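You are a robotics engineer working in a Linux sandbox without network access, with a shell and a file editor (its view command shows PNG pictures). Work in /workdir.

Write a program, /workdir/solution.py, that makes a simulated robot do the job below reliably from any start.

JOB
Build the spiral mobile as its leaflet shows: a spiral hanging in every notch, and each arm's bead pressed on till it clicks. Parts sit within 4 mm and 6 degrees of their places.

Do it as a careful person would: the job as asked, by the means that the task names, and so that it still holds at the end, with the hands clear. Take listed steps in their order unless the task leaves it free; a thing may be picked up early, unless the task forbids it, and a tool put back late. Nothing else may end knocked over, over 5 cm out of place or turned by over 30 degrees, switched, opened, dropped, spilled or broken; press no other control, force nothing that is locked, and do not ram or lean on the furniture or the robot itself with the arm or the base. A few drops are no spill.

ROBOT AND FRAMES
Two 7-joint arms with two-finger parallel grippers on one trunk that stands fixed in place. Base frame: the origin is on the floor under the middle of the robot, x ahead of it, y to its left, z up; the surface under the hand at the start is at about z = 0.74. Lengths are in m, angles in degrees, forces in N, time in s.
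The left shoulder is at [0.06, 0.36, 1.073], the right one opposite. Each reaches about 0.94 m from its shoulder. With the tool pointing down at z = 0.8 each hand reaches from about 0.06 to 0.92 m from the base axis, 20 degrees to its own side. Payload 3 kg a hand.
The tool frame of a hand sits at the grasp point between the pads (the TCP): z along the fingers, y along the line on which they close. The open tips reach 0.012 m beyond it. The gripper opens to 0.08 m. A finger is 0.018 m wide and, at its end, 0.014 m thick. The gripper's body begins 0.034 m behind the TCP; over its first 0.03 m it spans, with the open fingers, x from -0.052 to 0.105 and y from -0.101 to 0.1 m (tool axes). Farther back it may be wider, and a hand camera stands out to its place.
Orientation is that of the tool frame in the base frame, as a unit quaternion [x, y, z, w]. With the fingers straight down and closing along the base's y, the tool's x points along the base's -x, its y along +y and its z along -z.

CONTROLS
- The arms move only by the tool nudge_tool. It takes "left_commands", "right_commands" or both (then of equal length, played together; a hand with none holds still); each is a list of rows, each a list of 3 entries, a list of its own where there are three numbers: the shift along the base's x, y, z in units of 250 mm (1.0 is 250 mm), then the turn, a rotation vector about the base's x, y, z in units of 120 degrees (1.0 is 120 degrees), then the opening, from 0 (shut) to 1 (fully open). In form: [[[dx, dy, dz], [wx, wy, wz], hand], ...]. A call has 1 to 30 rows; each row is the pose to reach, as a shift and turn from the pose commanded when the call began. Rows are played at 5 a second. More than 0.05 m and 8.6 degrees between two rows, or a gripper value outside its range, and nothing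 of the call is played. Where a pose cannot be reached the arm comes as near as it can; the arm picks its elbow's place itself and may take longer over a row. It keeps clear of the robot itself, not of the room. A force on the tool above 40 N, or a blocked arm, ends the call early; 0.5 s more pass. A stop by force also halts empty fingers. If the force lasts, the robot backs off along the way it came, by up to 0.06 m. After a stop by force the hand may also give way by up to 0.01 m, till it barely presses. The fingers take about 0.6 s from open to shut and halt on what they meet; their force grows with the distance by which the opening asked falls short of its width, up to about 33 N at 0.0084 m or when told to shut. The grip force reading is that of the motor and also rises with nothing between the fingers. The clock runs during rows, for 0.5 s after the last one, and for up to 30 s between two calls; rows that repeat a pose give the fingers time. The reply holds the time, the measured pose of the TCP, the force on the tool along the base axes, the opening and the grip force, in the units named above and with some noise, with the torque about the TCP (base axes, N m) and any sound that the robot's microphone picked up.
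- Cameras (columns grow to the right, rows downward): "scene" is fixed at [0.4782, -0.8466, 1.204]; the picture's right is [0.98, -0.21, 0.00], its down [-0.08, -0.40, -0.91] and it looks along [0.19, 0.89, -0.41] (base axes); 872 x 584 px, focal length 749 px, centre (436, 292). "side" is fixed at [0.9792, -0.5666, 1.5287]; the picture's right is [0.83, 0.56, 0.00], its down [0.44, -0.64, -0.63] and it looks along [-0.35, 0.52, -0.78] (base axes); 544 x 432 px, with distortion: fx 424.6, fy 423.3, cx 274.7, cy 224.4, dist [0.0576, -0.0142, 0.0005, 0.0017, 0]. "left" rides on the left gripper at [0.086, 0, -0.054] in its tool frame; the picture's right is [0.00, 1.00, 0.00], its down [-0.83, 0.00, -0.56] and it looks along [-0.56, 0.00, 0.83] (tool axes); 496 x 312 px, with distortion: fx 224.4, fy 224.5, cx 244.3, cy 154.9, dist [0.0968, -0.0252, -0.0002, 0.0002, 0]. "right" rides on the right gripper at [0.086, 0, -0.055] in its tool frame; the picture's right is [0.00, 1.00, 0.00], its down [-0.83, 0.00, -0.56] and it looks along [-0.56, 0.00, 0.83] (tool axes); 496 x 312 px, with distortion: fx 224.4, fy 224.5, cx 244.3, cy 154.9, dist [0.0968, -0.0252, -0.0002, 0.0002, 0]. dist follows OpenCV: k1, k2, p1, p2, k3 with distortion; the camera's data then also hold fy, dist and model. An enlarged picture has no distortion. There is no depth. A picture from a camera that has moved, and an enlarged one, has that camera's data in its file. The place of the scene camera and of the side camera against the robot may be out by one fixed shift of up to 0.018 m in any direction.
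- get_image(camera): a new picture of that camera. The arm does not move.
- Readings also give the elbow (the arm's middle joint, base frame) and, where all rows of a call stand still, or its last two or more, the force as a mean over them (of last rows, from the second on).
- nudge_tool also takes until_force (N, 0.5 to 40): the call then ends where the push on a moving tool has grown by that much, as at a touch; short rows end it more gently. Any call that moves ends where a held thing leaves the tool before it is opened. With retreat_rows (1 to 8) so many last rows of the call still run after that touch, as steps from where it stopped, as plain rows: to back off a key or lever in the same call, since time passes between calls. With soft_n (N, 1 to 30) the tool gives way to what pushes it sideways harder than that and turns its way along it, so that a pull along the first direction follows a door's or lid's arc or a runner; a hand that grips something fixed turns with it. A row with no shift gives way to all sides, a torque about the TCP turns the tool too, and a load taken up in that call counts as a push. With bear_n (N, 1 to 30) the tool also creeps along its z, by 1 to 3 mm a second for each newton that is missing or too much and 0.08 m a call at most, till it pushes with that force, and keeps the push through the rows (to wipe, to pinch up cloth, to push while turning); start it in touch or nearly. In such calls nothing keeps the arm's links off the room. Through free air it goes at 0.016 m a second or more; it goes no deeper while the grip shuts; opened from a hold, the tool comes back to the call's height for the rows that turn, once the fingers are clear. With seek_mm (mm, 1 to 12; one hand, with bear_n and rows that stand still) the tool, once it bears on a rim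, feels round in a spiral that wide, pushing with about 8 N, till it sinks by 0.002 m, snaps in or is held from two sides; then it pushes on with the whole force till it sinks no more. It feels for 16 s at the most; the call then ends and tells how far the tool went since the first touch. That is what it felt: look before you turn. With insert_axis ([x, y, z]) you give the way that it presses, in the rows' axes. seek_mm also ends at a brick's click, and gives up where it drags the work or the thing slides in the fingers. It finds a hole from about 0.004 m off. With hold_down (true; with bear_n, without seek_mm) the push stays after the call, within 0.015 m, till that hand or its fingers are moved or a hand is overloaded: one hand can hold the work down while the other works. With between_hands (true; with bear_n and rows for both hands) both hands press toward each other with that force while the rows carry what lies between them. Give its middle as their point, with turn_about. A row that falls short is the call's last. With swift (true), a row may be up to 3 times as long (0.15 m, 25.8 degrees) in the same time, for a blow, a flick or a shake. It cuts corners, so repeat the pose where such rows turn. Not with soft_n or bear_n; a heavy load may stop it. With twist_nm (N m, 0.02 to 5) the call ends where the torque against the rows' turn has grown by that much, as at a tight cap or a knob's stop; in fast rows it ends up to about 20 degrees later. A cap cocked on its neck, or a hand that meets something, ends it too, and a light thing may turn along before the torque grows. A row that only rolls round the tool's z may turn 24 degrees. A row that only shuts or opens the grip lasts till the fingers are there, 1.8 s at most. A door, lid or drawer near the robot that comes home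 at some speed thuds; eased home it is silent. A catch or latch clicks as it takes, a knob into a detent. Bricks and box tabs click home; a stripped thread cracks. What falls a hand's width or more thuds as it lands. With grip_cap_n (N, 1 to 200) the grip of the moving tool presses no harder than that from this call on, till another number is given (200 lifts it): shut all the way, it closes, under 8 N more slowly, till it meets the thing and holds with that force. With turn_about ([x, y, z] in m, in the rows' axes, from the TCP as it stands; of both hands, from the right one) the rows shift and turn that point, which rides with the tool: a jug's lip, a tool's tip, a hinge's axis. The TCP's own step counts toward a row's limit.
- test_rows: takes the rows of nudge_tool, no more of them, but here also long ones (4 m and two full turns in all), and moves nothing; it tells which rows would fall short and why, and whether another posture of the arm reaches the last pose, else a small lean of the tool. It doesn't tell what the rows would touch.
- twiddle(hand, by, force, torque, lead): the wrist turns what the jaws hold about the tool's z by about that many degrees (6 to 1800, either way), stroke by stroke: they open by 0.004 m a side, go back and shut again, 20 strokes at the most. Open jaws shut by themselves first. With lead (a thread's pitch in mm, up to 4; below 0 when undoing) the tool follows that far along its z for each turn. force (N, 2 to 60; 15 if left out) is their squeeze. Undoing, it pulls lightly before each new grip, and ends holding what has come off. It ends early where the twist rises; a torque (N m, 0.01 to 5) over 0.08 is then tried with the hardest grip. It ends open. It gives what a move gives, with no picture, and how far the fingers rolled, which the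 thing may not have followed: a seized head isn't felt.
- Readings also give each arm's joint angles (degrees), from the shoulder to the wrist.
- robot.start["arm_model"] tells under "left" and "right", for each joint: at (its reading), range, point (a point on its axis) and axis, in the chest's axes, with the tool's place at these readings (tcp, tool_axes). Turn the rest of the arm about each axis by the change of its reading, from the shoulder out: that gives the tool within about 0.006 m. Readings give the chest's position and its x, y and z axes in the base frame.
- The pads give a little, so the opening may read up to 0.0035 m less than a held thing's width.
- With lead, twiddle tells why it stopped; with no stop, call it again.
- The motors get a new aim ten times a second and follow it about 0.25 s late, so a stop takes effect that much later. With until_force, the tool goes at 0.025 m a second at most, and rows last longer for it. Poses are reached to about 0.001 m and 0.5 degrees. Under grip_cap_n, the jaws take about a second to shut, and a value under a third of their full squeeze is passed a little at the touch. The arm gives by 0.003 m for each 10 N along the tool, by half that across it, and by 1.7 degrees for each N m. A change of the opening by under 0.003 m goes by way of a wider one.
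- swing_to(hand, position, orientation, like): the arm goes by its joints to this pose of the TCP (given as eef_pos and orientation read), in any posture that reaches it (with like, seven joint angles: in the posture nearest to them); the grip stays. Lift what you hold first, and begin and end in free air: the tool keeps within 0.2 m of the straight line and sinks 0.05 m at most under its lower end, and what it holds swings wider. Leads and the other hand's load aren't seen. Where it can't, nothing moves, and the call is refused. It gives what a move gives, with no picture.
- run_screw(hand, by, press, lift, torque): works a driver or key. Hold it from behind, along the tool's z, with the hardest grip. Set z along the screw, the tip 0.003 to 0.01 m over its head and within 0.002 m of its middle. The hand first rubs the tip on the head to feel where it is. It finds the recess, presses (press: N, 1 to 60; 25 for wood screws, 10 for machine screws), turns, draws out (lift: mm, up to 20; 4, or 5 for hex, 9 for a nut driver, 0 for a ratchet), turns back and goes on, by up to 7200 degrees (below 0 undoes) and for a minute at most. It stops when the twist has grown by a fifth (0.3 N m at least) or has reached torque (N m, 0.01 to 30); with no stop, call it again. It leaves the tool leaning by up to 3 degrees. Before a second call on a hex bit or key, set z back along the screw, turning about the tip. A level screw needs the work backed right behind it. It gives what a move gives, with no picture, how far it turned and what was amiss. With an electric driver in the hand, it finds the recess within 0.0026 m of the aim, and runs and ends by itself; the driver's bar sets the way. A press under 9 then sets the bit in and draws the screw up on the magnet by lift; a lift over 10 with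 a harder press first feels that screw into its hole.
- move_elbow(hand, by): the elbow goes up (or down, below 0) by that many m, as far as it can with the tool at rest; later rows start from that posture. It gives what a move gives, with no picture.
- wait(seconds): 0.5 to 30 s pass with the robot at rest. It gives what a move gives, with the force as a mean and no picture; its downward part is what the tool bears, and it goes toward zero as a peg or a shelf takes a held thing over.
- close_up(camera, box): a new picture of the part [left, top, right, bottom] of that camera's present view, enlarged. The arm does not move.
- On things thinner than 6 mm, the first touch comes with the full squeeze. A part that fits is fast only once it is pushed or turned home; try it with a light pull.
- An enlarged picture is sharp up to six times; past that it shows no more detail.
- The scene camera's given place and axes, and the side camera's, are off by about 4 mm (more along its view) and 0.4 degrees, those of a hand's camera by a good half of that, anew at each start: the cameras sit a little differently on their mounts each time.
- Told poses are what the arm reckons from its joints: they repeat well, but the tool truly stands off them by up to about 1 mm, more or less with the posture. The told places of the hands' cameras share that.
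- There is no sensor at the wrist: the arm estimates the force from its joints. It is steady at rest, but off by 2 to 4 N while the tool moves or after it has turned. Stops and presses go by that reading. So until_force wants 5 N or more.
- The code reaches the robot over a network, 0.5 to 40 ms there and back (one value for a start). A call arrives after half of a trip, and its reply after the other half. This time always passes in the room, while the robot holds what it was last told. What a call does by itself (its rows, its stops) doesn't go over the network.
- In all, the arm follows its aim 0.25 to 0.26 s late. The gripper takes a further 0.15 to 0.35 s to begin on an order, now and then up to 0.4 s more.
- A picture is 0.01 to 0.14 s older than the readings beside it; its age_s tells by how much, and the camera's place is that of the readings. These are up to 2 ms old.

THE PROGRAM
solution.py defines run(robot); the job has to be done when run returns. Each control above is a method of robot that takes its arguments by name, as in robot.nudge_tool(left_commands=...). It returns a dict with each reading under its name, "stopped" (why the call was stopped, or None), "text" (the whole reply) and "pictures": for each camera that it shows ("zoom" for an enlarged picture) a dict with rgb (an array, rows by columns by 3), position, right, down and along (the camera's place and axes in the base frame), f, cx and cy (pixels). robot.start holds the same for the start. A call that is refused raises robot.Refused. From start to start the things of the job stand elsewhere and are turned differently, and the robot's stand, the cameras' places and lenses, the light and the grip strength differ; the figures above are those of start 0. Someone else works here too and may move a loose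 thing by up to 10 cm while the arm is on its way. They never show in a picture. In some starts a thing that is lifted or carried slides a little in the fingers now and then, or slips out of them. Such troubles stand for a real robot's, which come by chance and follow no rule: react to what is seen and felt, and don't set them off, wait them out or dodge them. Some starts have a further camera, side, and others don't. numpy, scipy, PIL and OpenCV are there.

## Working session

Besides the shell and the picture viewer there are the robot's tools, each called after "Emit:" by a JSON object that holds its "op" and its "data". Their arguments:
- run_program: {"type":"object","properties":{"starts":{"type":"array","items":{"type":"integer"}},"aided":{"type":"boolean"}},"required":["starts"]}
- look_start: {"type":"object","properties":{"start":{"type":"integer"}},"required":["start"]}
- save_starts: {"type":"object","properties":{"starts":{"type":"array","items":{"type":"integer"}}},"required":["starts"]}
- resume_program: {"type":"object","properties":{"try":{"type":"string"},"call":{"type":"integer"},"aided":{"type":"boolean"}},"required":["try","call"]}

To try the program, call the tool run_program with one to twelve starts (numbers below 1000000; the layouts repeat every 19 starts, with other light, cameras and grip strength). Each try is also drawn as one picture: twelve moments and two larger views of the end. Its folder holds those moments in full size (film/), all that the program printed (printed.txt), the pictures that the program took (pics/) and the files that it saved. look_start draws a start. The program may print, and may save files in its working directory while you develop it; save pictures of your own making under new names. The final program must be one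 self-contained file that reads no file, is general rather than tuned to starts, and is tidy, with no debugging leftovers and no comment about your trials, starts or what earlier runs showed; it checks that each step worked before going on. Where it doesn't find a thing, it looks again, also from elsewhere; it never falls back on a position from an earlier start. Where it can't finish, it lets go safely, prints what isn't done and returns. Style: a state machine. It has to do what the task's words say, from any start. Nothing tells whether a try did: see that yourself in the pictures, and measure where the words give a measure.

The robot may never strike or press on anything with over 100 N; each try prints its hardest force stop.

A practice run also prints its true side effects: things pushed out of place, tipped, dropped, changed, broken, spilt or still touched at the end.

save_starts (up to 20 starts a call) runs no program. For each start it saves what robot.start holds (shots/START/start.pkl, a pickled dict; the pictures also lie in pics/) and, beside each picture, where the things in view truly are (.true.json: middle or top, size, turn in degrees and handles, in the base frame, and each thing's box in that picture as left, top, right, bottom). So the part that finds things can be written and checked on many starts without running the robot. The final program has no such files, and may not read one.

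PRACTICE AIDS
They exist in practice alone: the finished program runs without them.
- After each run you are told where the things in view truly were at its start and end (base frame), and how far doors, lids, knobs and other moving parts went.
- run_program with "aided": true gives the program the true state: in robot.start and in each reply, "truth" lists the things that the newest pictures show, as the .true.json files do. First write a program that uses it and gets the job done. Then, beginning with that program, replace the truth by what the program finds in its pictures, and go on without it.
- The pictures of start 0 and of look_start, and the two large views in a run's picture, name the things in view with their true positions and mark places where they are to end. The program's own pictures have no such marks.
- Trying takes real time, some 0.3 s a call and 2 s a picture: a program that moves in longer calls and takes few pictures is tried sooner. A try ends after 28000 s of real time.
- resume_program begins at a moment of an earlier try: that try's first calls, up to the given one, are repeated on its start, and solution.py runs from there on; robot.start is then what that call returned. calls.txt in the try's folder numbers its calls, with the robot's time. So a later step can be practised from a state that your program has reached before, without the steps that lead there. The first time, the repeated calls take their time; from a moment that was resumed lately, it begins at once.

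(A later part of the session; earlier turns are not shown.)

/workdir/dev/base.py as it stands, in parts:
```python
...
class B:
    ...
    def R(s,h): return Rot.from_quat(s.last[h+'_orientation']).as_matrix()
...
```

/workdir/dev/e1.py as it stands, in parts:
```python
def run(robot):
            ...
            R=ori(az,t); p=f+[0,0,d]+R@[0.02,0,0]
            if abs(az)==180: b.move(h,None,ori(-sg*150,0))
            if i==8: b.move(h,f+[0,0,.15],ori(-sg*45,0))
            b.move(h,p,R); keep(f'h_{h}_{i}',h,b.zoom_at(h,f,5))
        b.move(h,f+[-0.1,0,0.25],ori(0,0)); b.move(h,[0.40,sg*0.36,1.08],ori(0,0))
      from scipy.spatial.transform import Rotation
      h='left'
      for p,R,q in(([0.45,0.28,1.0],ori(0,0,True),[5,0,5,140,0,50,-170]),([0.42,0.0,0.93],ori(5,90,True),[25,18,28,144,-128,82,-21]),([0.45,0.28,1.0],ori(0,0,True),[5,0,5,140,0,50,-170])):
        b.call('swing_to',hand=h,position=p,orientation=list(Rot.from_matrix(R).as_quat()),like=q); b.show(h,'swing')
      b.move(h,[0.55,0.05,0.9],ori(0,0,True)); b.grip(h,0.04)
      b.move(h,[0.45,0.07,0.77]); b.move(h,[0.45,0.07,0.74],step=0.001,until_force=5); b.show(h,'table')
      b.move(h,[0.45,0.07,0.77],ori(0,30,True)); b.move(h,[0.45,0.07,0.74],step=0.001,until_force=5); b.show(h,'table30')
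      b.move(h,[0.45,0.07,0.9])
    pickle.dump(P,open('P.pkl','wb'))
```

View /tmp/m.png

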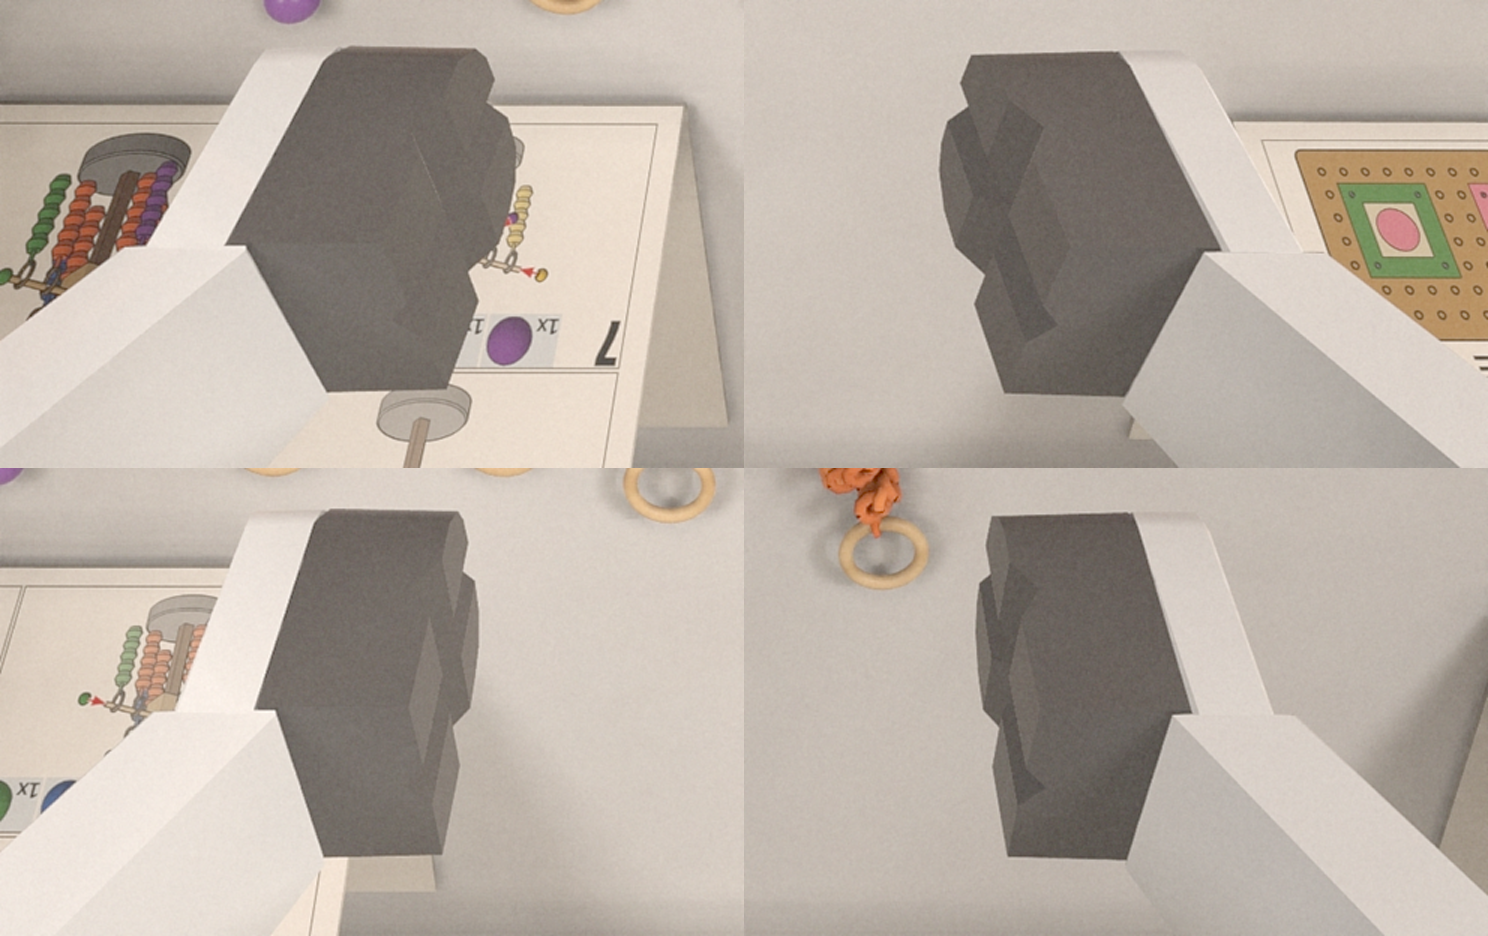

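```bash
mkdir -p /workdir/src; cd /workdir; cat > src/a_head.py <<'E'
"""Builds the spiral mobile.

The foot is used as a turntable: the right hand turns it by the hub, so that every arm is worked on
while it points at the robot. All places come from the hand cameras, which are first calibrated on
the robot's own finger pads.
"""
import cv2
import numpy as np
from scipy import ndimage
from scipy.spatial.transform import Rotation

X, Y, Z = np.eye(3)
HANDS = ("left", "right")
SIDE = {"left": 1, "right": -1}
OTHER = {"left": "right", "right": "left"}

# Sizes of the parts (m).
FOOT_R, FOOT_H = 0.07, 0.03
SOCKET, SOCKET_DEPTH = 0.0195, 0.024
POST = np.array([0.018, 0.018, 0.178])
HUB = np.array([0.056, 0.056, 0.044])
HUB_DEPTH, BORE_UP, BORE_R, BORE_DEPTH = 0.020, 0.008, 0.0048, 0.018
ARM_LEN, ARM_R, ARM_LIES, RACK_PITCH = 0.121, 0.004, 0.020, 0.036
PIN_LEN, PIN_R, NOTCH_R, NOTCH_W = 0.009, 0.002, 0.003, 0.008
NOTCH = {"outer": 0.030, "inner": 0.0715}
RING_R, RING_TUBE = 0.015, 0.0025
COIL_R, COIL_FROM, COIL_TO = 0.014, 0.030, 0.130
BEAD_R, BEAD_LIES = 0.010, 0.007

# The leaflet's outer spirals and beads, counter-clockwise from above.
COLOURS = ("green", "blue", "yellow", "purple")


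# ---------------------------------------------------------------- geometry

def unit(v):
    v = np.asarray(v, float)
    return v / (np.linalg.norm(v, axis=-1, keepdims=True) + 1e-12)


def norm(v):
    return float(np.linalg.norm(v))


def turn(vector):
    """Rotation matrix of a rotation vector in degrees."""
    return cv2.Rodrigues(np.radians(np.asarray(vector, float)))[0]


def turn_of(R):
    return np.degrees(Rotation.from_matrix(R).as_rotvec())


def heading(azimuth):
    return np.array([np.cos(np.radians(azimuth)), np.sin(np.radians(azimuth)), 0.0])


def azimuth_of(v):
    return float(np.degrees(np.arctan2(v[1], v[0])))


def wrap(angle, period=360):
    return (angle + period / 2) % period - period / 2


def lean(azimuth, tilt=0.0, camera_ahead=False):
    """Tool axes with the fingers swung by tilt from straight down toward azimuth."""
    down = np.diag([1.0, -1, -1]) if camera_ahead else np.diag([-1.0, 1, -1])
    return turn(Z * azimuth) @ turn(-Y * tilt) @ down


class Pose:
    """A place and axes; a * b chains them, a(points) carries points out of a's frame."""

    def __init__(self, p=(0, 0, 0), R=None):
        self.p = np.array(p, float)
        self.R = np.eye(3) if R is None else np.array(R, float)

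    def __mul__(self, other):
        return Pose(self(other.p), self.R @ other.R)

    def __call__(self, points):
        return np.asarray(points, float) @ self.R.T + self.p

    def inverse(self):
        return Pose(-self.R.T @ self.p, self.R.T)

    def shifted(self, shift):
        return Pose(self.p + shift, self.R)

    def stepped(self, x):
        """Moved by x[:3] and turned by x[3:6] degrees, both in its own axes."""
        return Pose(self(x[:3]), self.R @ turn(x[3:6]))

    def toward(self, other, share):
        return Pose(self.p + (other.p - self.p) * share, turn(turn_of(other.R @ self.R.T) * share) @ self.R)

    @property
    def yaw(self):
        return azimuth_of(self.R[:, 0])


def flat(p, yaw=0.0):
    return Pose(p, turn(Z * yaw))


E
cat > src/b_fit.py <<'E'
# ---------------------------------------------------------------- pictures and outline fitting

DARK = -np.ones(3) / 3
WARM = np.array([1.0, 0.0, -1.0])
DARK_WOOD = DARK + 0.5 * WARM


class View:
    """An undistorted picture with the pose of its camera (x right, y down, z ahead)."""

    def __init__(self, picture, mount=Pose(), white=np.ones(3), tool=None, opening=0.08):
        told = Pose(picture["position"], np.array([picture[k] for k in ("right", "down", "along")]).T)
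        self.pose = told * mount
        self.f, self.centre = picture["f"], np.array([picture["cx"], picture["cy"]])
        self.rgb = (picture["rgb"] / white).astype(np.float32)
        self.smooth = cv2.GaussianBlur(self.rgb, (0, 0), 1.0)
        self.size = np.array(self.rgb.shape[1::-1])
        self.tool, self.opening = tool, opening

    def project(self, points):
        q = (points - self.pose.p) @ self.pose.R
        return self.centre + self.f * q[..., :2] / np.maximum(q[..., 2:], 1e-3)

    def on_level(self, pixels, height):
        """Where the rays of these pixels meet the level plane at that height."""
        q = (np.asarray(pixels, float) - self.centre) / self.f
        ray = np.concatenate([q, np.ones_like(q[..., :1])], -1) @ self.pose.R.T
        return self.pose.p + ray * (height - self.pose.p[2]) / np.minimum(ray[..., 2:], -1e-3)

    def sample(self, pixels, image=None):
        pixels = pixels.astype(np.float32)
        return cv2.remap(self.smooth if image is None else image, pixels[..., 0], pixels[..., 1],
                         cv2.INTER_LINEAR, borderMode=cv2.BORDER_REPLICATE)

    def finger_mask(self):
        """The pixels that the camera's own fingers cover."""
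        mask = np.zeros(self.rgb.shape[:2], np.uint8)
        if self.tool is not None:
            for side in (1, -1):
                for block in FINGER_BLOCKS:
                    pixels = self.project(self.tool((block + Y * self.opening / 2) * [1, side, 1]))
                    cv2.fillConvexPoly(mask, cv2.convexHull(np.clip(pixels, -9000, 9000).astype(np.int32)), 1)
        return mask

    def shows(self, points, margin=4):
        if not hasattr(self, "covered"):
            self.covered = self.finger_mask()
        pixels = self.project(points)
        inside = np.all((pixels > margin) & (pixels < self.size - 1 - margin), -1)
        at = np.clip(pixels, 0, self.size - 1).astype(int)
        return inside & (self.covered[at[..., 1], at[..., 0]] == 0)


def corners(xs, ys, zs):
    return np.array([[x, y, z] for x in xs for y in ys for z in zs], float)


FINGER_BLOCKS = (corners((-0.0095, 0.0095), (0.0, 0.0145), (-0.010, 0.0125)),
                 np.vstack([corners((-0.010, 0.010), (0.007, 0.0155), (-0.008,)),
                            corners((-0.013, 0.013), (0.007, 0.028), (-0.036,))]))


def edge(points, along, inward, tint, seen=True):
    """Outline points as rows: place, direction, way to the inside, what marks the inside, whether seen."""
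    rows = np.empty((len(points), 13))
    rows[:, :3], rows[:, 3:6], rows[:, 6:9], rows[:, 9:12], rows[:, 12] = points, along, inward, tint, seen
    return rows


def spaced(a, b, count):
    return np.asarray(a, float) + np.outer((np.arange(count) + 0.5) / count, np.subtract(b, a))


def line_edge(a, b, inward, tint, count, seen=True):
    return edge(spaced(a, b, count), unit(np.subtract(b, a)), inward, tint, seen)


def circle(centre, u, v, radius, angles):
    """Points of a circle in the plane of u and v, with their tangents and outward directions."""
    c, s = np.cos(np.radians(angles))[:, None], np.sin(np.radians(angles))[:, None]
    return centre + radius * (c * u + s * v), c * v - s * u, c * u + s * v


def tube_edge(points, along, radius, eye, tint):
    side = unit(np.cross(along, points - eye))
    return np.vstack([edge(points + s * radius * side, along, -s * side, tint) for s in (1, -1)])


def box_edge(half, eye, tint, pitch=0.004, trim=0.002):
    """The silhouette of a box about the origin."""
    rows = []
    for k in range(3):
        i, j = (k + 1) % 3, (k + 2) % 3
        for a in (1, -1):
            for b in (1, -1):
                mid, end = np.zeros(3), np.eye(3)[k] * (half[k] - trim)
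                mid[i], mid[j] = a * half[i], b * half[j]
                seen = (a * eye[i] > half[i]) != (b * eye[j] > half[j])
                rows.append(line_edge(mid - end, mid + end, -unit(mid), tint, max(8, int(2 * half[k] / pitch)), seen))
    return np.vstack(rows)


def placed(outline, pose):
    """Turns the outline of a part in its own frame into one of a six-number step from that pose."""
    def moved(x, view):
        at = pose.stepped(x)
        rows = outline(at.inverse()(view.pose.p))
        rows[:, :3], rows[:, 3:6], rows[:, 6:9] = at(rows[:, :3]), rows[:, 3:6] @ at.R.T, rows[:, 6:9] @ at.R.T
        return rows
    return moved


def probe(outline, x, sigma, view, hidden):
    """Pixels and inward normals of the seen outline, and how each unknown moves it along them."""
    rows = outline(x, view)
    keep = (rows[:, 12] > 0) & view.shows(rows[:, :3])
    if hidden is not None:
        keep &= ~hidden(rows[:, :3], view)
    rows = rows[keep]
    pixels = view.project(rows[:, :3])
    along = unit(view.project(rows[:, :3] + 1e-4 * rows[:, 3:6]) - pixels)
    normal = along[:, ::-1] * [1, -1]
    normal *= np.sign(np.sum(normal * (view.project(rows[:, :3] + 1e-4 * rows[:, 6:9]) - pixels), 1))[:, None]
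    slope = np.zeros((len(rows), len(x)))
    for k in np.flatnonzero(sigma):
        nudged = view.project(outline(x + np.eye(len(x))[k] * sigma[k] * 0.01, view)[keep, :3])
        slope[:, k] = np.sum((nudged - pixels) * normal, 1) * 100
    return pixels, normal, rows[:, 9:12], slope


def edge_profiles(view, pixels, normal, tint, width):
    """How strongly the inside's tint sets in at each step along the normals."""
    steps = np.arange(-width - 1, width + 2)[None, :, None]
    along = normal[:, None, ::-1] * [1, -1]
    colour = sum(view.sample(pixels[:, None] + steps * normal[:, None] + k * along) for k in (-1.5, 0, 1.5)) / 3
    value = np.einsum("nwc,nc->nw", colour, tint)
    return (value[:, 2:] - value[:, :-2]) / (colour.mean((1, 2))[:, None] + 10)


def coarse_step(strength, slope, offset, reach, random):
    """The step of the unknowns that lays most outline points on edges, by annealed sampling."""
    score = np.maximum(strength, 0)
    score = score / (score + 0.06)
    width, rows = score.shape[1] // 2, np.arange(len(score))
    typical = np.median(np.linalg.norm(slope, axis=1))
    elite, spread = np.zeros((1, slope.shape[1])), 1.3 * reach
    while True:
        blur = max(1.0, 0.22 * spread * typical)
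        soft = ndimage.gaussian_filter1d(ndimage.maximum_filter1d(score, 2 * int(blur) + 1, axis=1), blur, axis=1)
        tries = elite[random.integers(len(elite), size=1500)] + spread * random.standard_normal((1500, slope.shape[1]))
        tries = np.vstack([tries, elite])
        at = np.clip(np.rint(tries @ slope.T).astype(int) + width, 0, 2 * width)
        merit = soft[rows, at].mean(1) - 0.004 * np.sum((tries + offset) ** 2, 1)
        elite = tries[np.argsort(-merit)[:25]]
        if spread * typical < 1.0:
            return elite[0]
        spread *= 0.55


def fit(outline, sigma, views, hidden=None, search=(1.0, 0.25)):
    """Lays an outline on the edges in the views. Gives the unknowns and the share of points that found an edge."""
    sigma = np.asarray(sigma, float)
    z, support, random = np.zeros(len(sigma)), 0.0, np.random.default_rng(0)
    for reach in (*search, 0, 0, 0):
        probes = [(v, probe(outline, z * sigma, sigma, v, hidden)) for v in views]
        probes = [(v, p) for v, p in probes if len(p[0])]
        if sum(len(p[0]) for _, p in probes) < 12:
            return z * sigma, 0.0
        slope = np.vstack([p[3] for _, p in probes])
        width = int(np.clip(3 * reach * np.linalg.norm(slope, axis=1).max(), 4, 120))
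        strength = np.vstack([edge_profiles(v, *p[:3], width) for v, p in probes])
        if reach:
            z += coarse_step(strength, slope, z, reach, random) * (sigma > 0)
            continue
        rows = np.arange(len(slope))
        peak = np.argmax((strength * np.exp(-np.arange(-width, width + 1) ** 2 / 32))[:, 1:-1], 1) + 1
        before, top, after = (strength[rows, peak + k] for k in (-1, 0, 1))
        gap = peak - width + np.clip(0.5 * (before - after) / np.minimum(before - 2 * top + after, -1e-6), -1, 1)
        trust = np.clip(top / 0.05, 0, 1) ** 2 * (top >= np.maximum(before, after))
        step = np.zeros(len(z))
        for _ in range(6):
            weight = trust / (1 + (gap - slope @ step) ** 2) ** 2 / 4
            step = np.linalg.solve(slope.T * weight @ slope + np.eye(len(z)), slope.T @ (weight * gap) - z)
        z += step
        support = float(np.mean((trust > 0.3) & (np.abs(gap - slope @ step) < 1.5)))
    return z * sigma, support


def fit_pose(outline, guess, shift, angle, views, hidden=None):
    """The pose of a part, from a guess that is good to these shifts (m) and angles along its own axes."""
    sigma = np.r_[np.broadcast_to(shift, 3), np.broadcast_to(angle, 3)]
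    x, support = fit(placed(outline, guess), sigma, views, hidden)
    return guess.stepped(x), support


E
cat > dev/lib.py <<'E'
import glob,pickle,sys,os,json
_src=''.join(open(f).read() for f in sorted(glob.glob('/workdir/src/*.py')))
open('/tmp/all_src.py','w').write(_src)
exec(compile(_src,'/tmp/all_src.py','exec'))
np.set_printoptions(precision=4,suppress=True,linewidth=200)
def draw(view,rows=None,scale=1,gamma=0.7,text=None,mask=False):
    im=np.clip(view.rgb/np.percentile(view.rgb,99.5),0,1)**gamma*255
    im=im.astype('u1')[...,::-1].copy()
    if mask:
        cs,_=cv2.findContours(view.finger_mask(),cv2.RETR_LIST,cv2.CHAIN_APPROX_NONE); cv2.drawContours(im,cs,-1,(255,255,0),1)
    im=cv2.resize(im,None,fx=scale,fy=scale,interpolation=cv2.INTER_CUBIC if scale>=1 else cv2.INTER_AREA)
    if rows is not None:
        for r,col in zip(rows if isinstance(rows,list) else [rows],((0,255,0),(0,0,255),(255,0,0),(255,0,255))):
            if r.shape[1]>3: r=r[(r[:,12]>0)]
            r=r[view.shows(r[:,:3])]
            for u in view.project(r[:,:3]): cv2.circle(im,tuple(int(a) for a in ((u+0.5)*scale-0.5)*16),14,col,-1,cv2.LINE_AA,4)
    if text: cv2.putText(im,text,(3,13),0,0.45,(0,0,0),3); cv2.putText(im,text,(3,13),0,0.45,(0,255,255),1)
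    return im
def sheet(ims,cols,path='/tmp/m.png'):
    h=max(i.shape[0] for i in ims); w=max(i.shape[1] for i in ims); out=[]
    for i in ims:
        c=np.zeros((h,w,3),'u1'); c[:i.shape[0],:i.shape[1]]=i; out.append(c)
    while len(out)%cols: out.append(np.zeros((h,w,3),'u1'))
    cv2.imwrite(path,np.vstack([np.hstack(out[i:i+cols]) for i in range(0,len(out),cols)]))
E
cat > /tmp/a.py <<'E'
exec(open('/workdir/dev/lib.py').read())
P=pickle.load(open('runs/017_start3/P.pkl','rb'))
ims=[]
for h in HANDS:
    vs=[View(P[f'h_{h}_{i}']) for i in range(10)]
    def outline(x,view):
        s=(0.0195+x[4])/2; c=flat([0.632+x[0],0.024+x[1],0.77+x[2]],100+x[3]); rows=[]
        for k in range(4):
            d=heading(c.yaw+90*k); t=np.cross(Z,d)
            rows.append(line_edge(c.p+s*d-0.8*s*t,c.p+s*d+0.8*s*t,-d,DARK,12))
        return np.vstack(rows)
    for i,v in enumerate(vs):
        x,q=fit(outline,[0.004,0.004,0,3,0.001],[v]); print(h,i,x,q)
        if h=='left' and i<6: ims.append(draw(v,outline(x,v)))
sheet(ims,3)
E
time python3 /tmp/a.py
```

```text
left 0 [ 0.0016 -0.0012  0.     -0.4702 -0.0012] 1.0
left 1 [ 0.0002 -0.0015  0.     -0.4395 -0.0012] 1.0
left 2 [ 0.0013 -0.0004  0.     -0.5354 -0.0012] 1.0
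left 3 [ 0.0002 -0.0013  0.     -0.4577 -0.0012] 1.0
left 4 [-0.0007 -0.0007  0.     -0.4072 -0.0012] 1.0
left 5 [-0.0005  0.0004  0.     -0.5581 -0.0012] 1.0
left 6 [ 0.0004  0.0003  0.     -0.4483 -0.0012] 1.0
left 7 [-0.0003 -0.0006  0.     -0.4295 -0.0012] 1.0
left 8 [ 0.0016 -0.0016  0.     -0.4516 -0.0012] 1.0
left 9 [ 0.0015 -0.001   0.     -0.5081 -0.0012] 1.0
right 0 [-0.0014  0.0024  0.     -0.4058 -0.001 ] 1.0
right 1 [-0.0008  0.0021  0.     -0.3971 -0.001 ] 1.0
right 2 [-0.0028  0.0003  0.     -0.492  -0.0011] 1.0
right 3 [ 0.0009  0.0024  0.     -0.3462 -0.0011] 1.0
right 4 [ 0.0025 -0.0011  0.     -0.5281 -0.001 ] 1.0
right 5 [ 0.0024 -0.0011  0.     -0.5483 -0.001 ] 1.0
right 6 [ 0.0024 -0.0011  0.     -0.5486 -0.001 ] 1.0
right 7 [ 0.0024 -0.0011  0.     -0.5428 -0.001 ] 1.0
right 8 [-0.001   0.0014  0.     -0.4295 -0.001 ] 1.0
right 9 [ 0.0013  0.0011  0.     -0.5755 -0.001 ] 1.0
real	0m1.575s
user	0m1.431s
sys	0m0.172s
```

View /tmp/m.png

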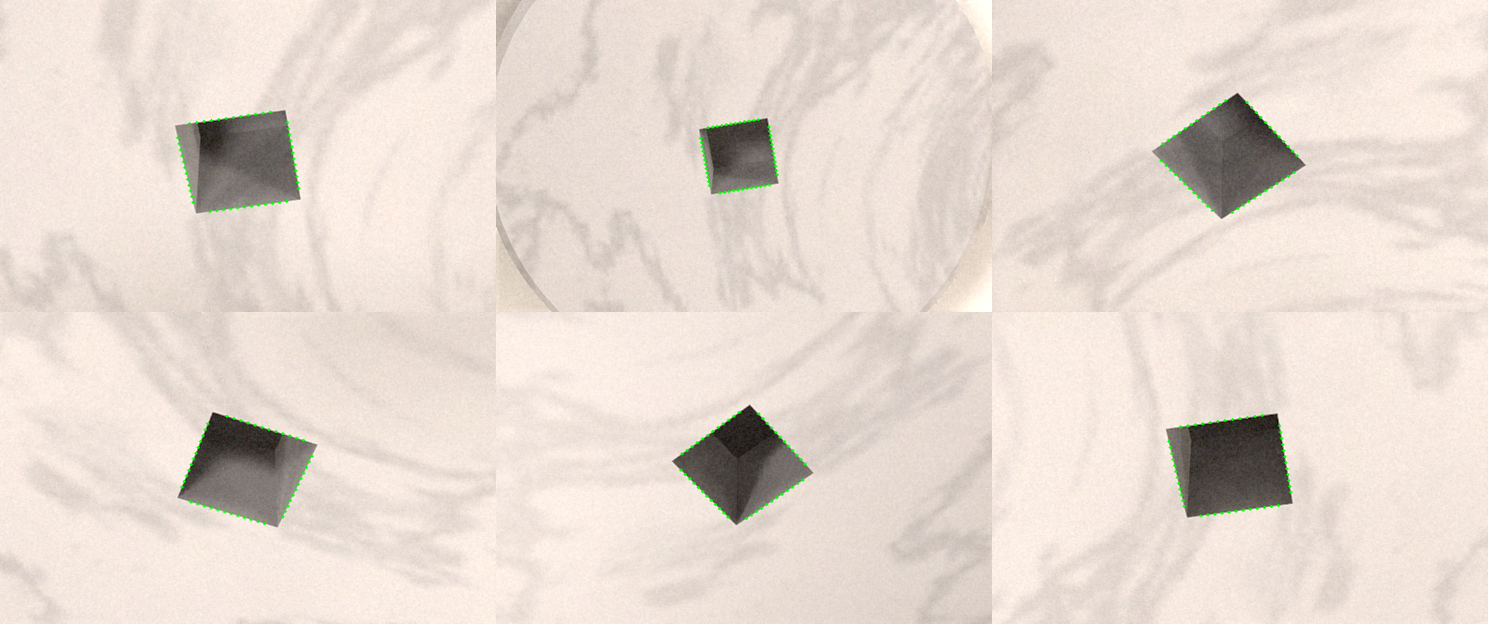

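```bash
cd /workdir; cat > dev/calib.py <<'E'
exec(open('/workdir/dev/lib.py').read())
from scipy.optimize import least_squares
D={s:pickle.load(open(f'runs/017_start{s}/P.pkl','rb')) for s in (3,1,8,13)}
P=D[3]; obs={}
def sq(c,yaw,s): return np.array([c+s/2*(heading(yaw+90*k)+heading(yaw+90*k+90)) for k in range(4)])
for h in HANDS:
    for i in range(10):
        v=View(P[f'h_{h}_{i}'])
        def outline(x,view):
            C=sq(np.array([0.632+x[0],0.024+x[1],0.77]),100+x[2],0.0184)+np.c_[x[3:].reshape(4,2),np.zeros(4)]
            return np.vstack([line_edge(C[k]+.1*(C[k-1]-C[k]),C[k]+.9*(C[k-1]-C[k]),C.mean(0)-(C[k]+C[k-1])/2,DARK,16) for k in range(4)])
        x,q=fit(outline,[0.004,0.004,1]+[0.0004]*8,[v])
        obs[h,i]=v.project(sq(np.array([0.632+x[0],0.024+x[1],0.77]),100+x[2],0.0184)+np.c_[x[3:].reshape(4,2),np.zeros(4)])
def res(x):
    r=[]
    for j,h in enumerate(HANDS):
        m=Pose().stepped(x[6*j:6*j+6]); C=sq(np.array([0.632,0.024,0.77])+x[12+3*j:15+3*j],100+x[18+j],0.0184+x[20])
        for i in range(10):
            c=P[f'h_{h}_{i}']; v=V[h,i]; v.pose=T[h,i]*m
            e=(v.project(C)-obs[h,i]); mean=e.mean(0); d=norm(C.mean(0)-v.pose.p)
            r+=list((e-mean).ravel()/0.3)+list(mean*d/v.f/0.00025)
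        r+=list(x[6*j:6*j+3]/0.003)+list(x[6*j+3:6*j+6]/0.2)+[x[14+3*j]/0.0005]
    return np.array(r)
V={(h,i):View(P[f'h_{h}_{i}']) for h in HANDS for i in range(10)}; T={k:v.pose for k,v in V.items()}
s=least_squares(res,np.zeros(21),x_scale=[1e-3]*3+[.1]*3+[1e-3]*3+[.1]*3+[1e-3]*6+[.1,.1,1e-3]); x=s.x
sd=np.sqrt(np.diag(np.linalg.inv(s.jac.T@s.jac)))
print(x[:6],x[6:12],x[12:],np.sqrt(np.mean(s.fun**2)));print(sd)
pickle.dump(x,open('/tmp/he.pkl','wb'))
r=s.fun[:100].reshape(10,10)[:,8:]*.25; print(r.round(2).T)
E
python3 dev/calib.py
```

```text
[ 0.0009 -0.0012 -0.0009 -0.2633 -0.0114 -0.0269] [-0.0021  0.0007  0.0017 -0.0011 -0.1193 -0.0393] [ 0.0004 -0.0006  0.0003 -0.0002 -0.0005  0.0001 -0.3755 -0.415  -0.0001] 0.5306018480546236
[0.0003 0.0004 0.0005 0.0721 0.0773 0.1241 0.0003 0.0004 0.0005 0.0783 0.0847 0.1366 0.0001 0.0001 0.0004 0.0001 0.0001 0.0004 0.1394 0.1514 0.    ]
[[-0.15  0.11 -0.16 -0.31  0.01  0.12 -0.04 -0.04  0.23  0.23]
 [-0.42  0.14  0.1   0.11 -0.07 -0.21  0.05  0.19  0.    0.05]]
```

```bash
cd /workdir; cat > /tmp/a.py <<'E'
exec(open('/workdir/dev/lib.py').read())
P=pickle.load(open('runs/017_start3/P.pkl','rb')); he=pickle.load(open('/tmp/he.pkl','rb'))
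m=Pose().stepped(he[:6])
A,Bv=[View(P[k],m) for k in('f_left_0.08_-1','f_left_0.04_-1')]
tool=Pose(P['f_left_0.08_-1']['tcp'],P['f_left_0.08_-1']['R'])
print((tool.inverse()*A.pose).p)
for a,b in [((245,247),(276,243)),((327,391),(324,389)),((447,388),(442,386)),((228,244),(257,240)),((322,66),(318,52)),((475,49),(458,44)),((478,300),(459,297)),((345,46),(330,41))]:
    M=np.zeros((3,3)); r=np.zeros(3)
    for v,u,o in((A,a,0.08),(Bv,b,0.04)):
        c=tool.inverse()*v.pose; u=(np.array(u)+.5)/1.5-.5; d=unit(c.R@np.r_[(u-v.centre)/v.f,1]); p=c.p+Y*o/2
        Q=np.eye(3)-np.outer(d,d); M+=Q; r+=Q@p
    print(a,np.linalg.solve(M,r)*1000)
E
python3 /tmp/a.py
```

```text
[ 0.0872  0.0006 -0.0544]
(245, 247) [ 9.0537 -8.291  -5.1386]
(327, 391) [-8.3651 -8.4036 -4.9602]
(447, 388) [-9.1647 -0.5432 -4.3386]
(228, 244) [ 8.7574 -9.6266 -4.7507]
(322, 66) [ 9.8785 -9.0253  8.2955]
(475, 49) [ 6.8894 -0.328  11.8393]
(478, 300) [-8.8488 -0.4055  1.9159]
(345, 46) [ 7.9258 -9.2476 11.2522]
```

```bash
cd /workdir; cat > dev/calib2.py <<'E'
exec(open('/workdir/dev/lib.py').read())
D={s:pickle.load(open(f'runs/017_start{s}/P.pkl','rb')) for s in (3,1,8,13)}; he=pickle.load(open('/tmp/he.pkl','rb'))
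L0=np.array([[[8.8,9.6,-4.0],[9.0,9.4,7.5]],[[8.3,8.3,-5],[-7.5,8.3,-5]],[[-8.8,1.5,-5],[-8.8,7.5,-5]],[[7.5,1.5,11.5],[7.5,8,11.5]],[[-8.8,0.3,-4],[-8.8,0.3,1]]])/1000
IN=np.array([[0,-1,0],[0,-1,0],[1,0,0],[-1,0,-1],[0,1,0]],float)
def pads(L,o):
    rows=[]
    for s in(1,-1):
        m=np.array([1,s,1])
        for (a,b),i in zip(L,IN): rows.append(line_edge((a+Y*o/2)*m,(b+Y*o/2)*m,i*m,DARK,14))
    return np.vstack(rows)
def outl(mx,L,v,do=0):
    rows=pads(L,v.o+do*(v.o<0.07)); at=v.pose*Pose().stepped(mx).inverse()*v.pose.inverse()*v.T
    rows[:,:3],rows[:,3:6],rows[:,6:9]=at(rows[:,:3]),rows[:,3:6]@at.R.T,rows[:,6:9]@at.R.T
    return rows
sets={}
for s,P in D.items():
    for h in HANDS:
        vs=[]
        for o in(0.08,0.04):
            for g in(-1,1):
                c=P[f'f_{h}_{o}_{g}']; v=View(c); v.T=Pose(c['tcp'],c['R']); v.o=c['o']; vs.append(v)
        sets[s,h]=vs
sg=[0.0025]*3+[0.2]*3+[0.0003]
L=L0.copy()
for it in range(3):
    M={}
    for k,vs in sets.items():
        x,q=fit(lambda x,v:outl(x[:6],L,v,x[6]),sg,vs); M[k]=x
        if it==2: print(k,x[:3]*1000,x[3:6],x[6]*1000,q,[v.o for v in vs[::2]])
    keys=list(sets); allv=[]
    for j,k in enumerate(keys):
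        for v in sets[k]: v.j=j; allv.append(v)
    base=np.array([M[k] for k in keys]); sig=np.tile(sg,(8,1)); 
    base[0,:6]=he[:6]; base[1,:6]=he[6:12]; sig[:2,:6]=[.00008]*3+[.02]*3
    if it==0: sig[2:]=0
    n=56
    def big(x,v):
        m=base[v.j]+x[7*v.j:7*v.j+7]; return outl(m[:6],L+x[n:].reshape(5,2,3),v,m[6])
    ls=np.ones((5,2,3))*0.0005
    x,q=fit(big,np.r_[sig.ravel(),ls.ravel()],allv[:8] if it==0 else allv,search=(0.5,) if it==0 else ())
    L=L+x[n:].reshape(5,2,3); print(q)
print((L*1000).round(2).tolist()); print(he[:12])
ims=[draw(v,outl(M[k][:6],L,v,M[k][6])) for k in [(3,'left'),(1,'right'),(13,'left')] for v in sets[k][:3]]
sheet(ims,3)
E
time python3 dev/calib2.py
```

```text
0.4035714285714286
0.7870535714285715
(3, 'left') [ 1.1888 -1.4136 -1.8105] [-0.0893 -0.0113 -0.2137] -0.2720277492984181 0.9607142857142857 [0.08, 0.04]
(3, 'right') [-1.9393 -0.1293  1.9243] [-0.0333 -0.0068 -0.2378] -0.2900930733684931 0.9392857142857143 [0.08, 0.04]
(1, 'left') [ 0.5603 -0.6306 -1.3645] [-0.0751 -0.19   -0.1071] -0.1802552603512447 0.9535714285714286 [0.0801, 0.0399]
(1, 'right') [-1.3095 -0.0587  1.5401] [-0.0543  0.0667  0.18  ] -0.13484022728050415 0.8892857142857142 [0.0801, 0.0399]
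(8, 'left') [ 0.6903 -1.9146  1.0191] [ 0.0849  0.1574 -0.0916] -0.5153697882401982 0.9357142857142857 [0.08, 0.0402]
(8, 'right') [ 1.0892 -1.6686 -0.9927] [0.0598 0.2462 0.0317] -0.4650794597667945 0.975 [0.08, 0.0402]
(13, 'left') [-0.3062 -1.175  -1.5211] [ 0.0182 -0.0361 -0.2063] -0.2954730044872951 0.9535714285714286 [0.08, 0.04]
(13, 'right') [0.5139 0.7538 0.7437] [-0.0015 -0.0573 -0.127 ] -0.2839596780467725 0.9071428571428571 [0.08, 0.04]
0.7875
[[[8.83, 9.79, -4.0], [8.73, 9.84, 7.5]], [[8.3, 8.4, -5.01], [-7.5, 8.37, -5.08]], [[-8.58, 1.5, -4.75], [-8.65, 7.5, -4.88]], [[7.44, 1.5, 11.57], [7.58, 8.0, 11.66]], [[-8.97, 0.36, -4.0], [-8.97, 0.29, 1.0]]]
[ 0.0009 -0.0012 -0.0009 -0.2633 -0.0114 -0.0269 -0.0021  0.0007  0.0017 -0.0011 -0.1193 -0.0393]
real	0m11.311s
user	0m15.474s
sys	0m0.637s
```

View /tmp/m.png

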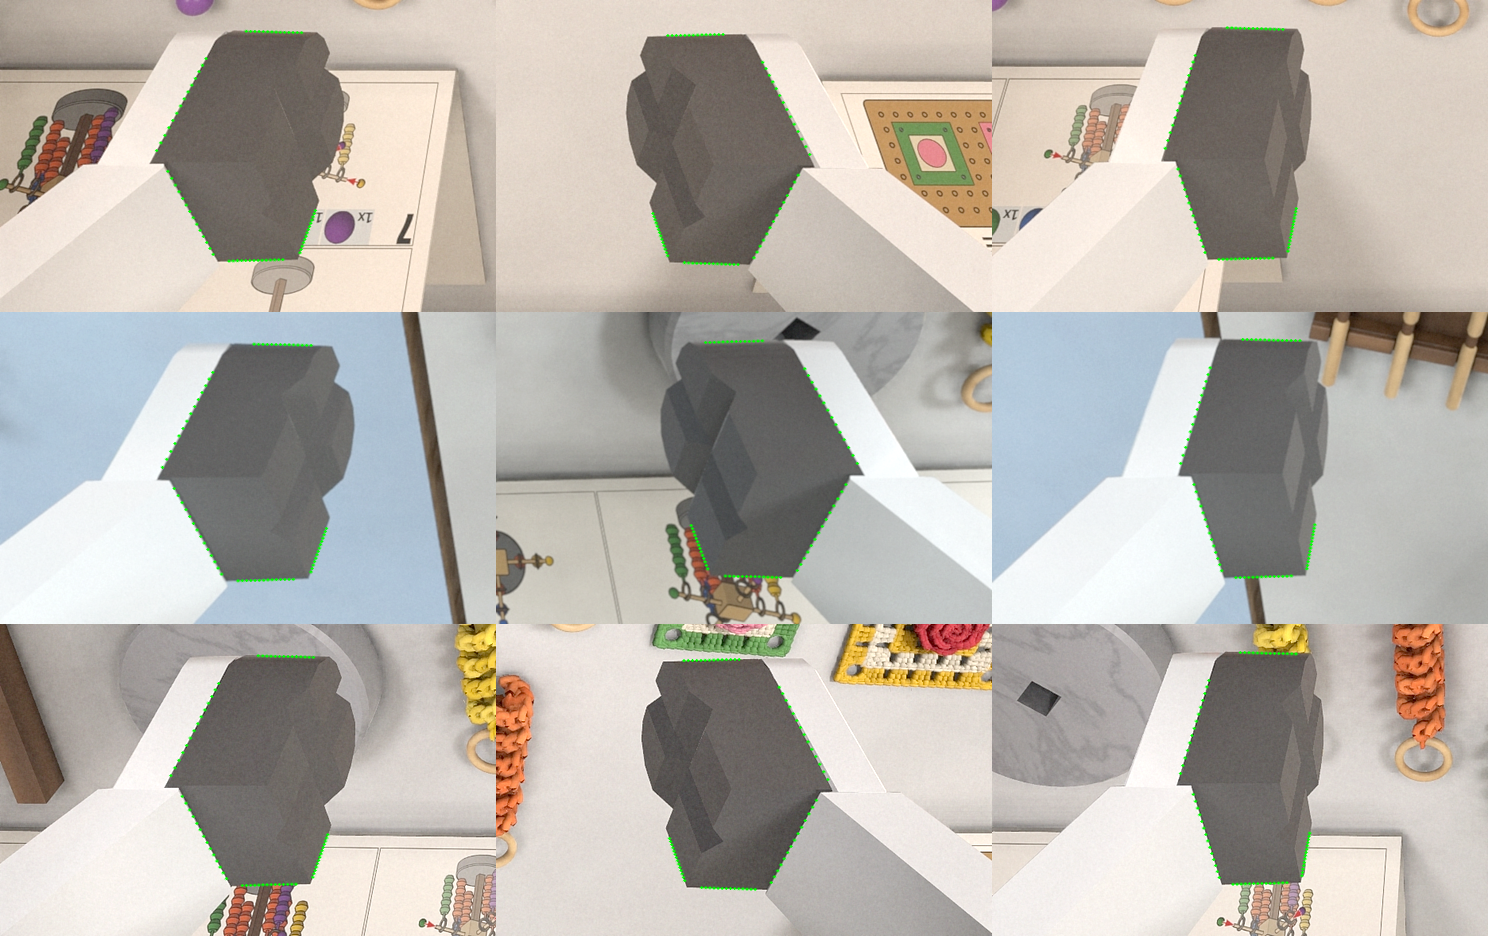

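Emit:
{"op": "save_starts", "data": {"starts": [19,20,21,22,23,24,25,26,27,28,29,30,31,32,33,34,35,36,37,38]}}

```text
shots/19: start.pkl, pics/000_scene.true.json, pics/000_right.true.json, pics/000_left.true.json, pics/000_side.true.json
shots/20: start.pkl, pics/000_scene.true.json, pics/000_right.true.json, pics/000_left.true.json, pics/000_side.true.json
shots/21: start.pkl, pics/000_scene.true.json, pics/000_right.true.json, pics/000_left.true.json, pics/000_side.true.json
shots/22: start.pkl, pics/000_scene.true.json, pics/000_right.true.json, pics/000_left.true.json, pics/000_side.true.json
shots/23: start.pkl, pics/000_scene.true.json, pics/000_right.true.json, pics/000_left.true.json, pics/000_side.true.json
shots/24: start.pkl, pics/000_scene.true.json, pics/000_right.true.json, pics/000_left.true.json, pics/000_side.true.json
shots/25: start.pkl, pics/000_scene.true.json, pics/000_right.true.json, pics/000_left.true.json, pics/000_side.true.json
shots/26: start.pkl, pics/000_scene.true.json, pics/000_right.true.json, pics/000_left.true.json, pics/000_side.true.json
shots/27: start.pkl, pics/000_scene.true.json, pics/000_right.true.json, pics/000_left.true.json, pics/000_side.true.json
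shots/28: start.pkl, pics/000_scene.true.json, pics/000_right.true.json, pics/000_left.true.json, pics/000_side.true.json
shots/29: start.pkl, pics/000_scene.true.json, pics/000_right.true.json, pics/000_left.true.json, pics/000_side.true.json
shots/30: start.pkl, pics/000_scene.true.json, pics/000_right.true.json, pics/000_left.true.json, pics/000_side.true.json
shots/31: start.pkl, pics/000_scene.true.json, pics/000_right.true.json, pics/000_left.true.json, pics/000_side.true.json
shots/32: start.pkl, pics/000_scene.true.json, pics/000_right.true.json, pics/000_left.true.json, pics/000_side.true.json
shots/33: start.pkl, pics/000_scene.true.json, pics/000_right.true.json, pics/000_left.true.json, pics/000_side.true.json
shots/34: start.pkl, pics/000_scene.true.json, pics/000_right.true.json, pics/000_left.true.json, pics/000_side.true.json
shots/35: start.pkl, pics/000_scene.true.json, pics/000_right.true.json, pics/000_left.true.json, pics/000_side.true.json
shots/36: start.pkl, pics/000_scene.true.json, pics/000_right.true.json, pics/000_left.true.json, pics/000_side.true.json
shots/37: start.pkl, pics/000_scene.true.json, pics/000_right.true.json, pics/000_left.true.json, pics/000_side.true.json
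shots/38: start.pkl, pics/000_scene.true.json, pics/000_right.true.json, pics/000_left.true.json, pics/000_side.true.json
```

```bash
cd /workdir; cat > dev/shots.py <<'E'
def undist(c):
    K=np.array([[c['f'],0,c['cx']],[0,c.get('fy',c['f']),c['cy']],[0,0,1]]); K2=K.copy(); K2[1,1]=K2[0,0]=c['f']*1.0
    d=dict(c); d['rgb']=cv2.undistort(c['rgb'],K,np.array(c['dist'],float),None,K2); return d
def shot(s):
    st=pickle.load(open(f'/workdir/shots/{s}/start.pkl','rb')); out={}
    for h in HANDS:
        out[h]=dict(undist(st['pictures'][h]),tcp=np.array(st[h+'_eef_pos']),R=Rotation.from_quat(st[h+'_orientation']).as_matrix())
    T=[]
    for f in glob.glob(f'/workdir/shots/{s}/pics/*.true.json'):
        for t in json.load(open(f))['things']:
            if not any(t['name']==u['name'] and t['centre']==u['centre'] for u in T): T.append(t)
    return out,T
def mkview(c,**k): return View(c,tool=Pose(c['tcp'],c['R']),opening=c.get('o',0.08),**k)
E
cat > /tmp/a.py <<'E'
exec(open('/workdir/dev/lib.py').read()); exec(open('/workdir/dev/shots.py').read())
ims=[]
for s in range(19,29):
    o,T=shot(s)
    for h in HANDS: ims.append(cv2.resize(o[h]['rgb'][...,::-1],None,fx=.75,fy=.75,interpolation=cv2.INTER_AREA))
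sheet(ims,4)
for s in (0,19,38,1,20):
    print(s,[(t['centre'],t['yaw']) for t in shot(s)[1] if t['name'] in('mobile foot','mobile hub')])
E
python3 /tmp/a.py
```

```text
0 [([0.821, -0.031, 0.755], -84.0), ([0.602, -0.145, 0.762], 63.0)]
19 [([0.821, -0.031, 0.755], -84.0), ([0.602, -0.145, 0.762], 63.0)]
38 [([0.821, -0.031, 0.755], -84.0), ([0.602, -0.145, 0.762], 63.0)]
1 [([0.754, -0.063, 0.755], -123.0), ([0.618, -0.353, 0.762], 89.0)]
20 [([0.754, -0.063, 0.755], -123.0), ([0.618, -0.353, 0.762], 89.0)]
```

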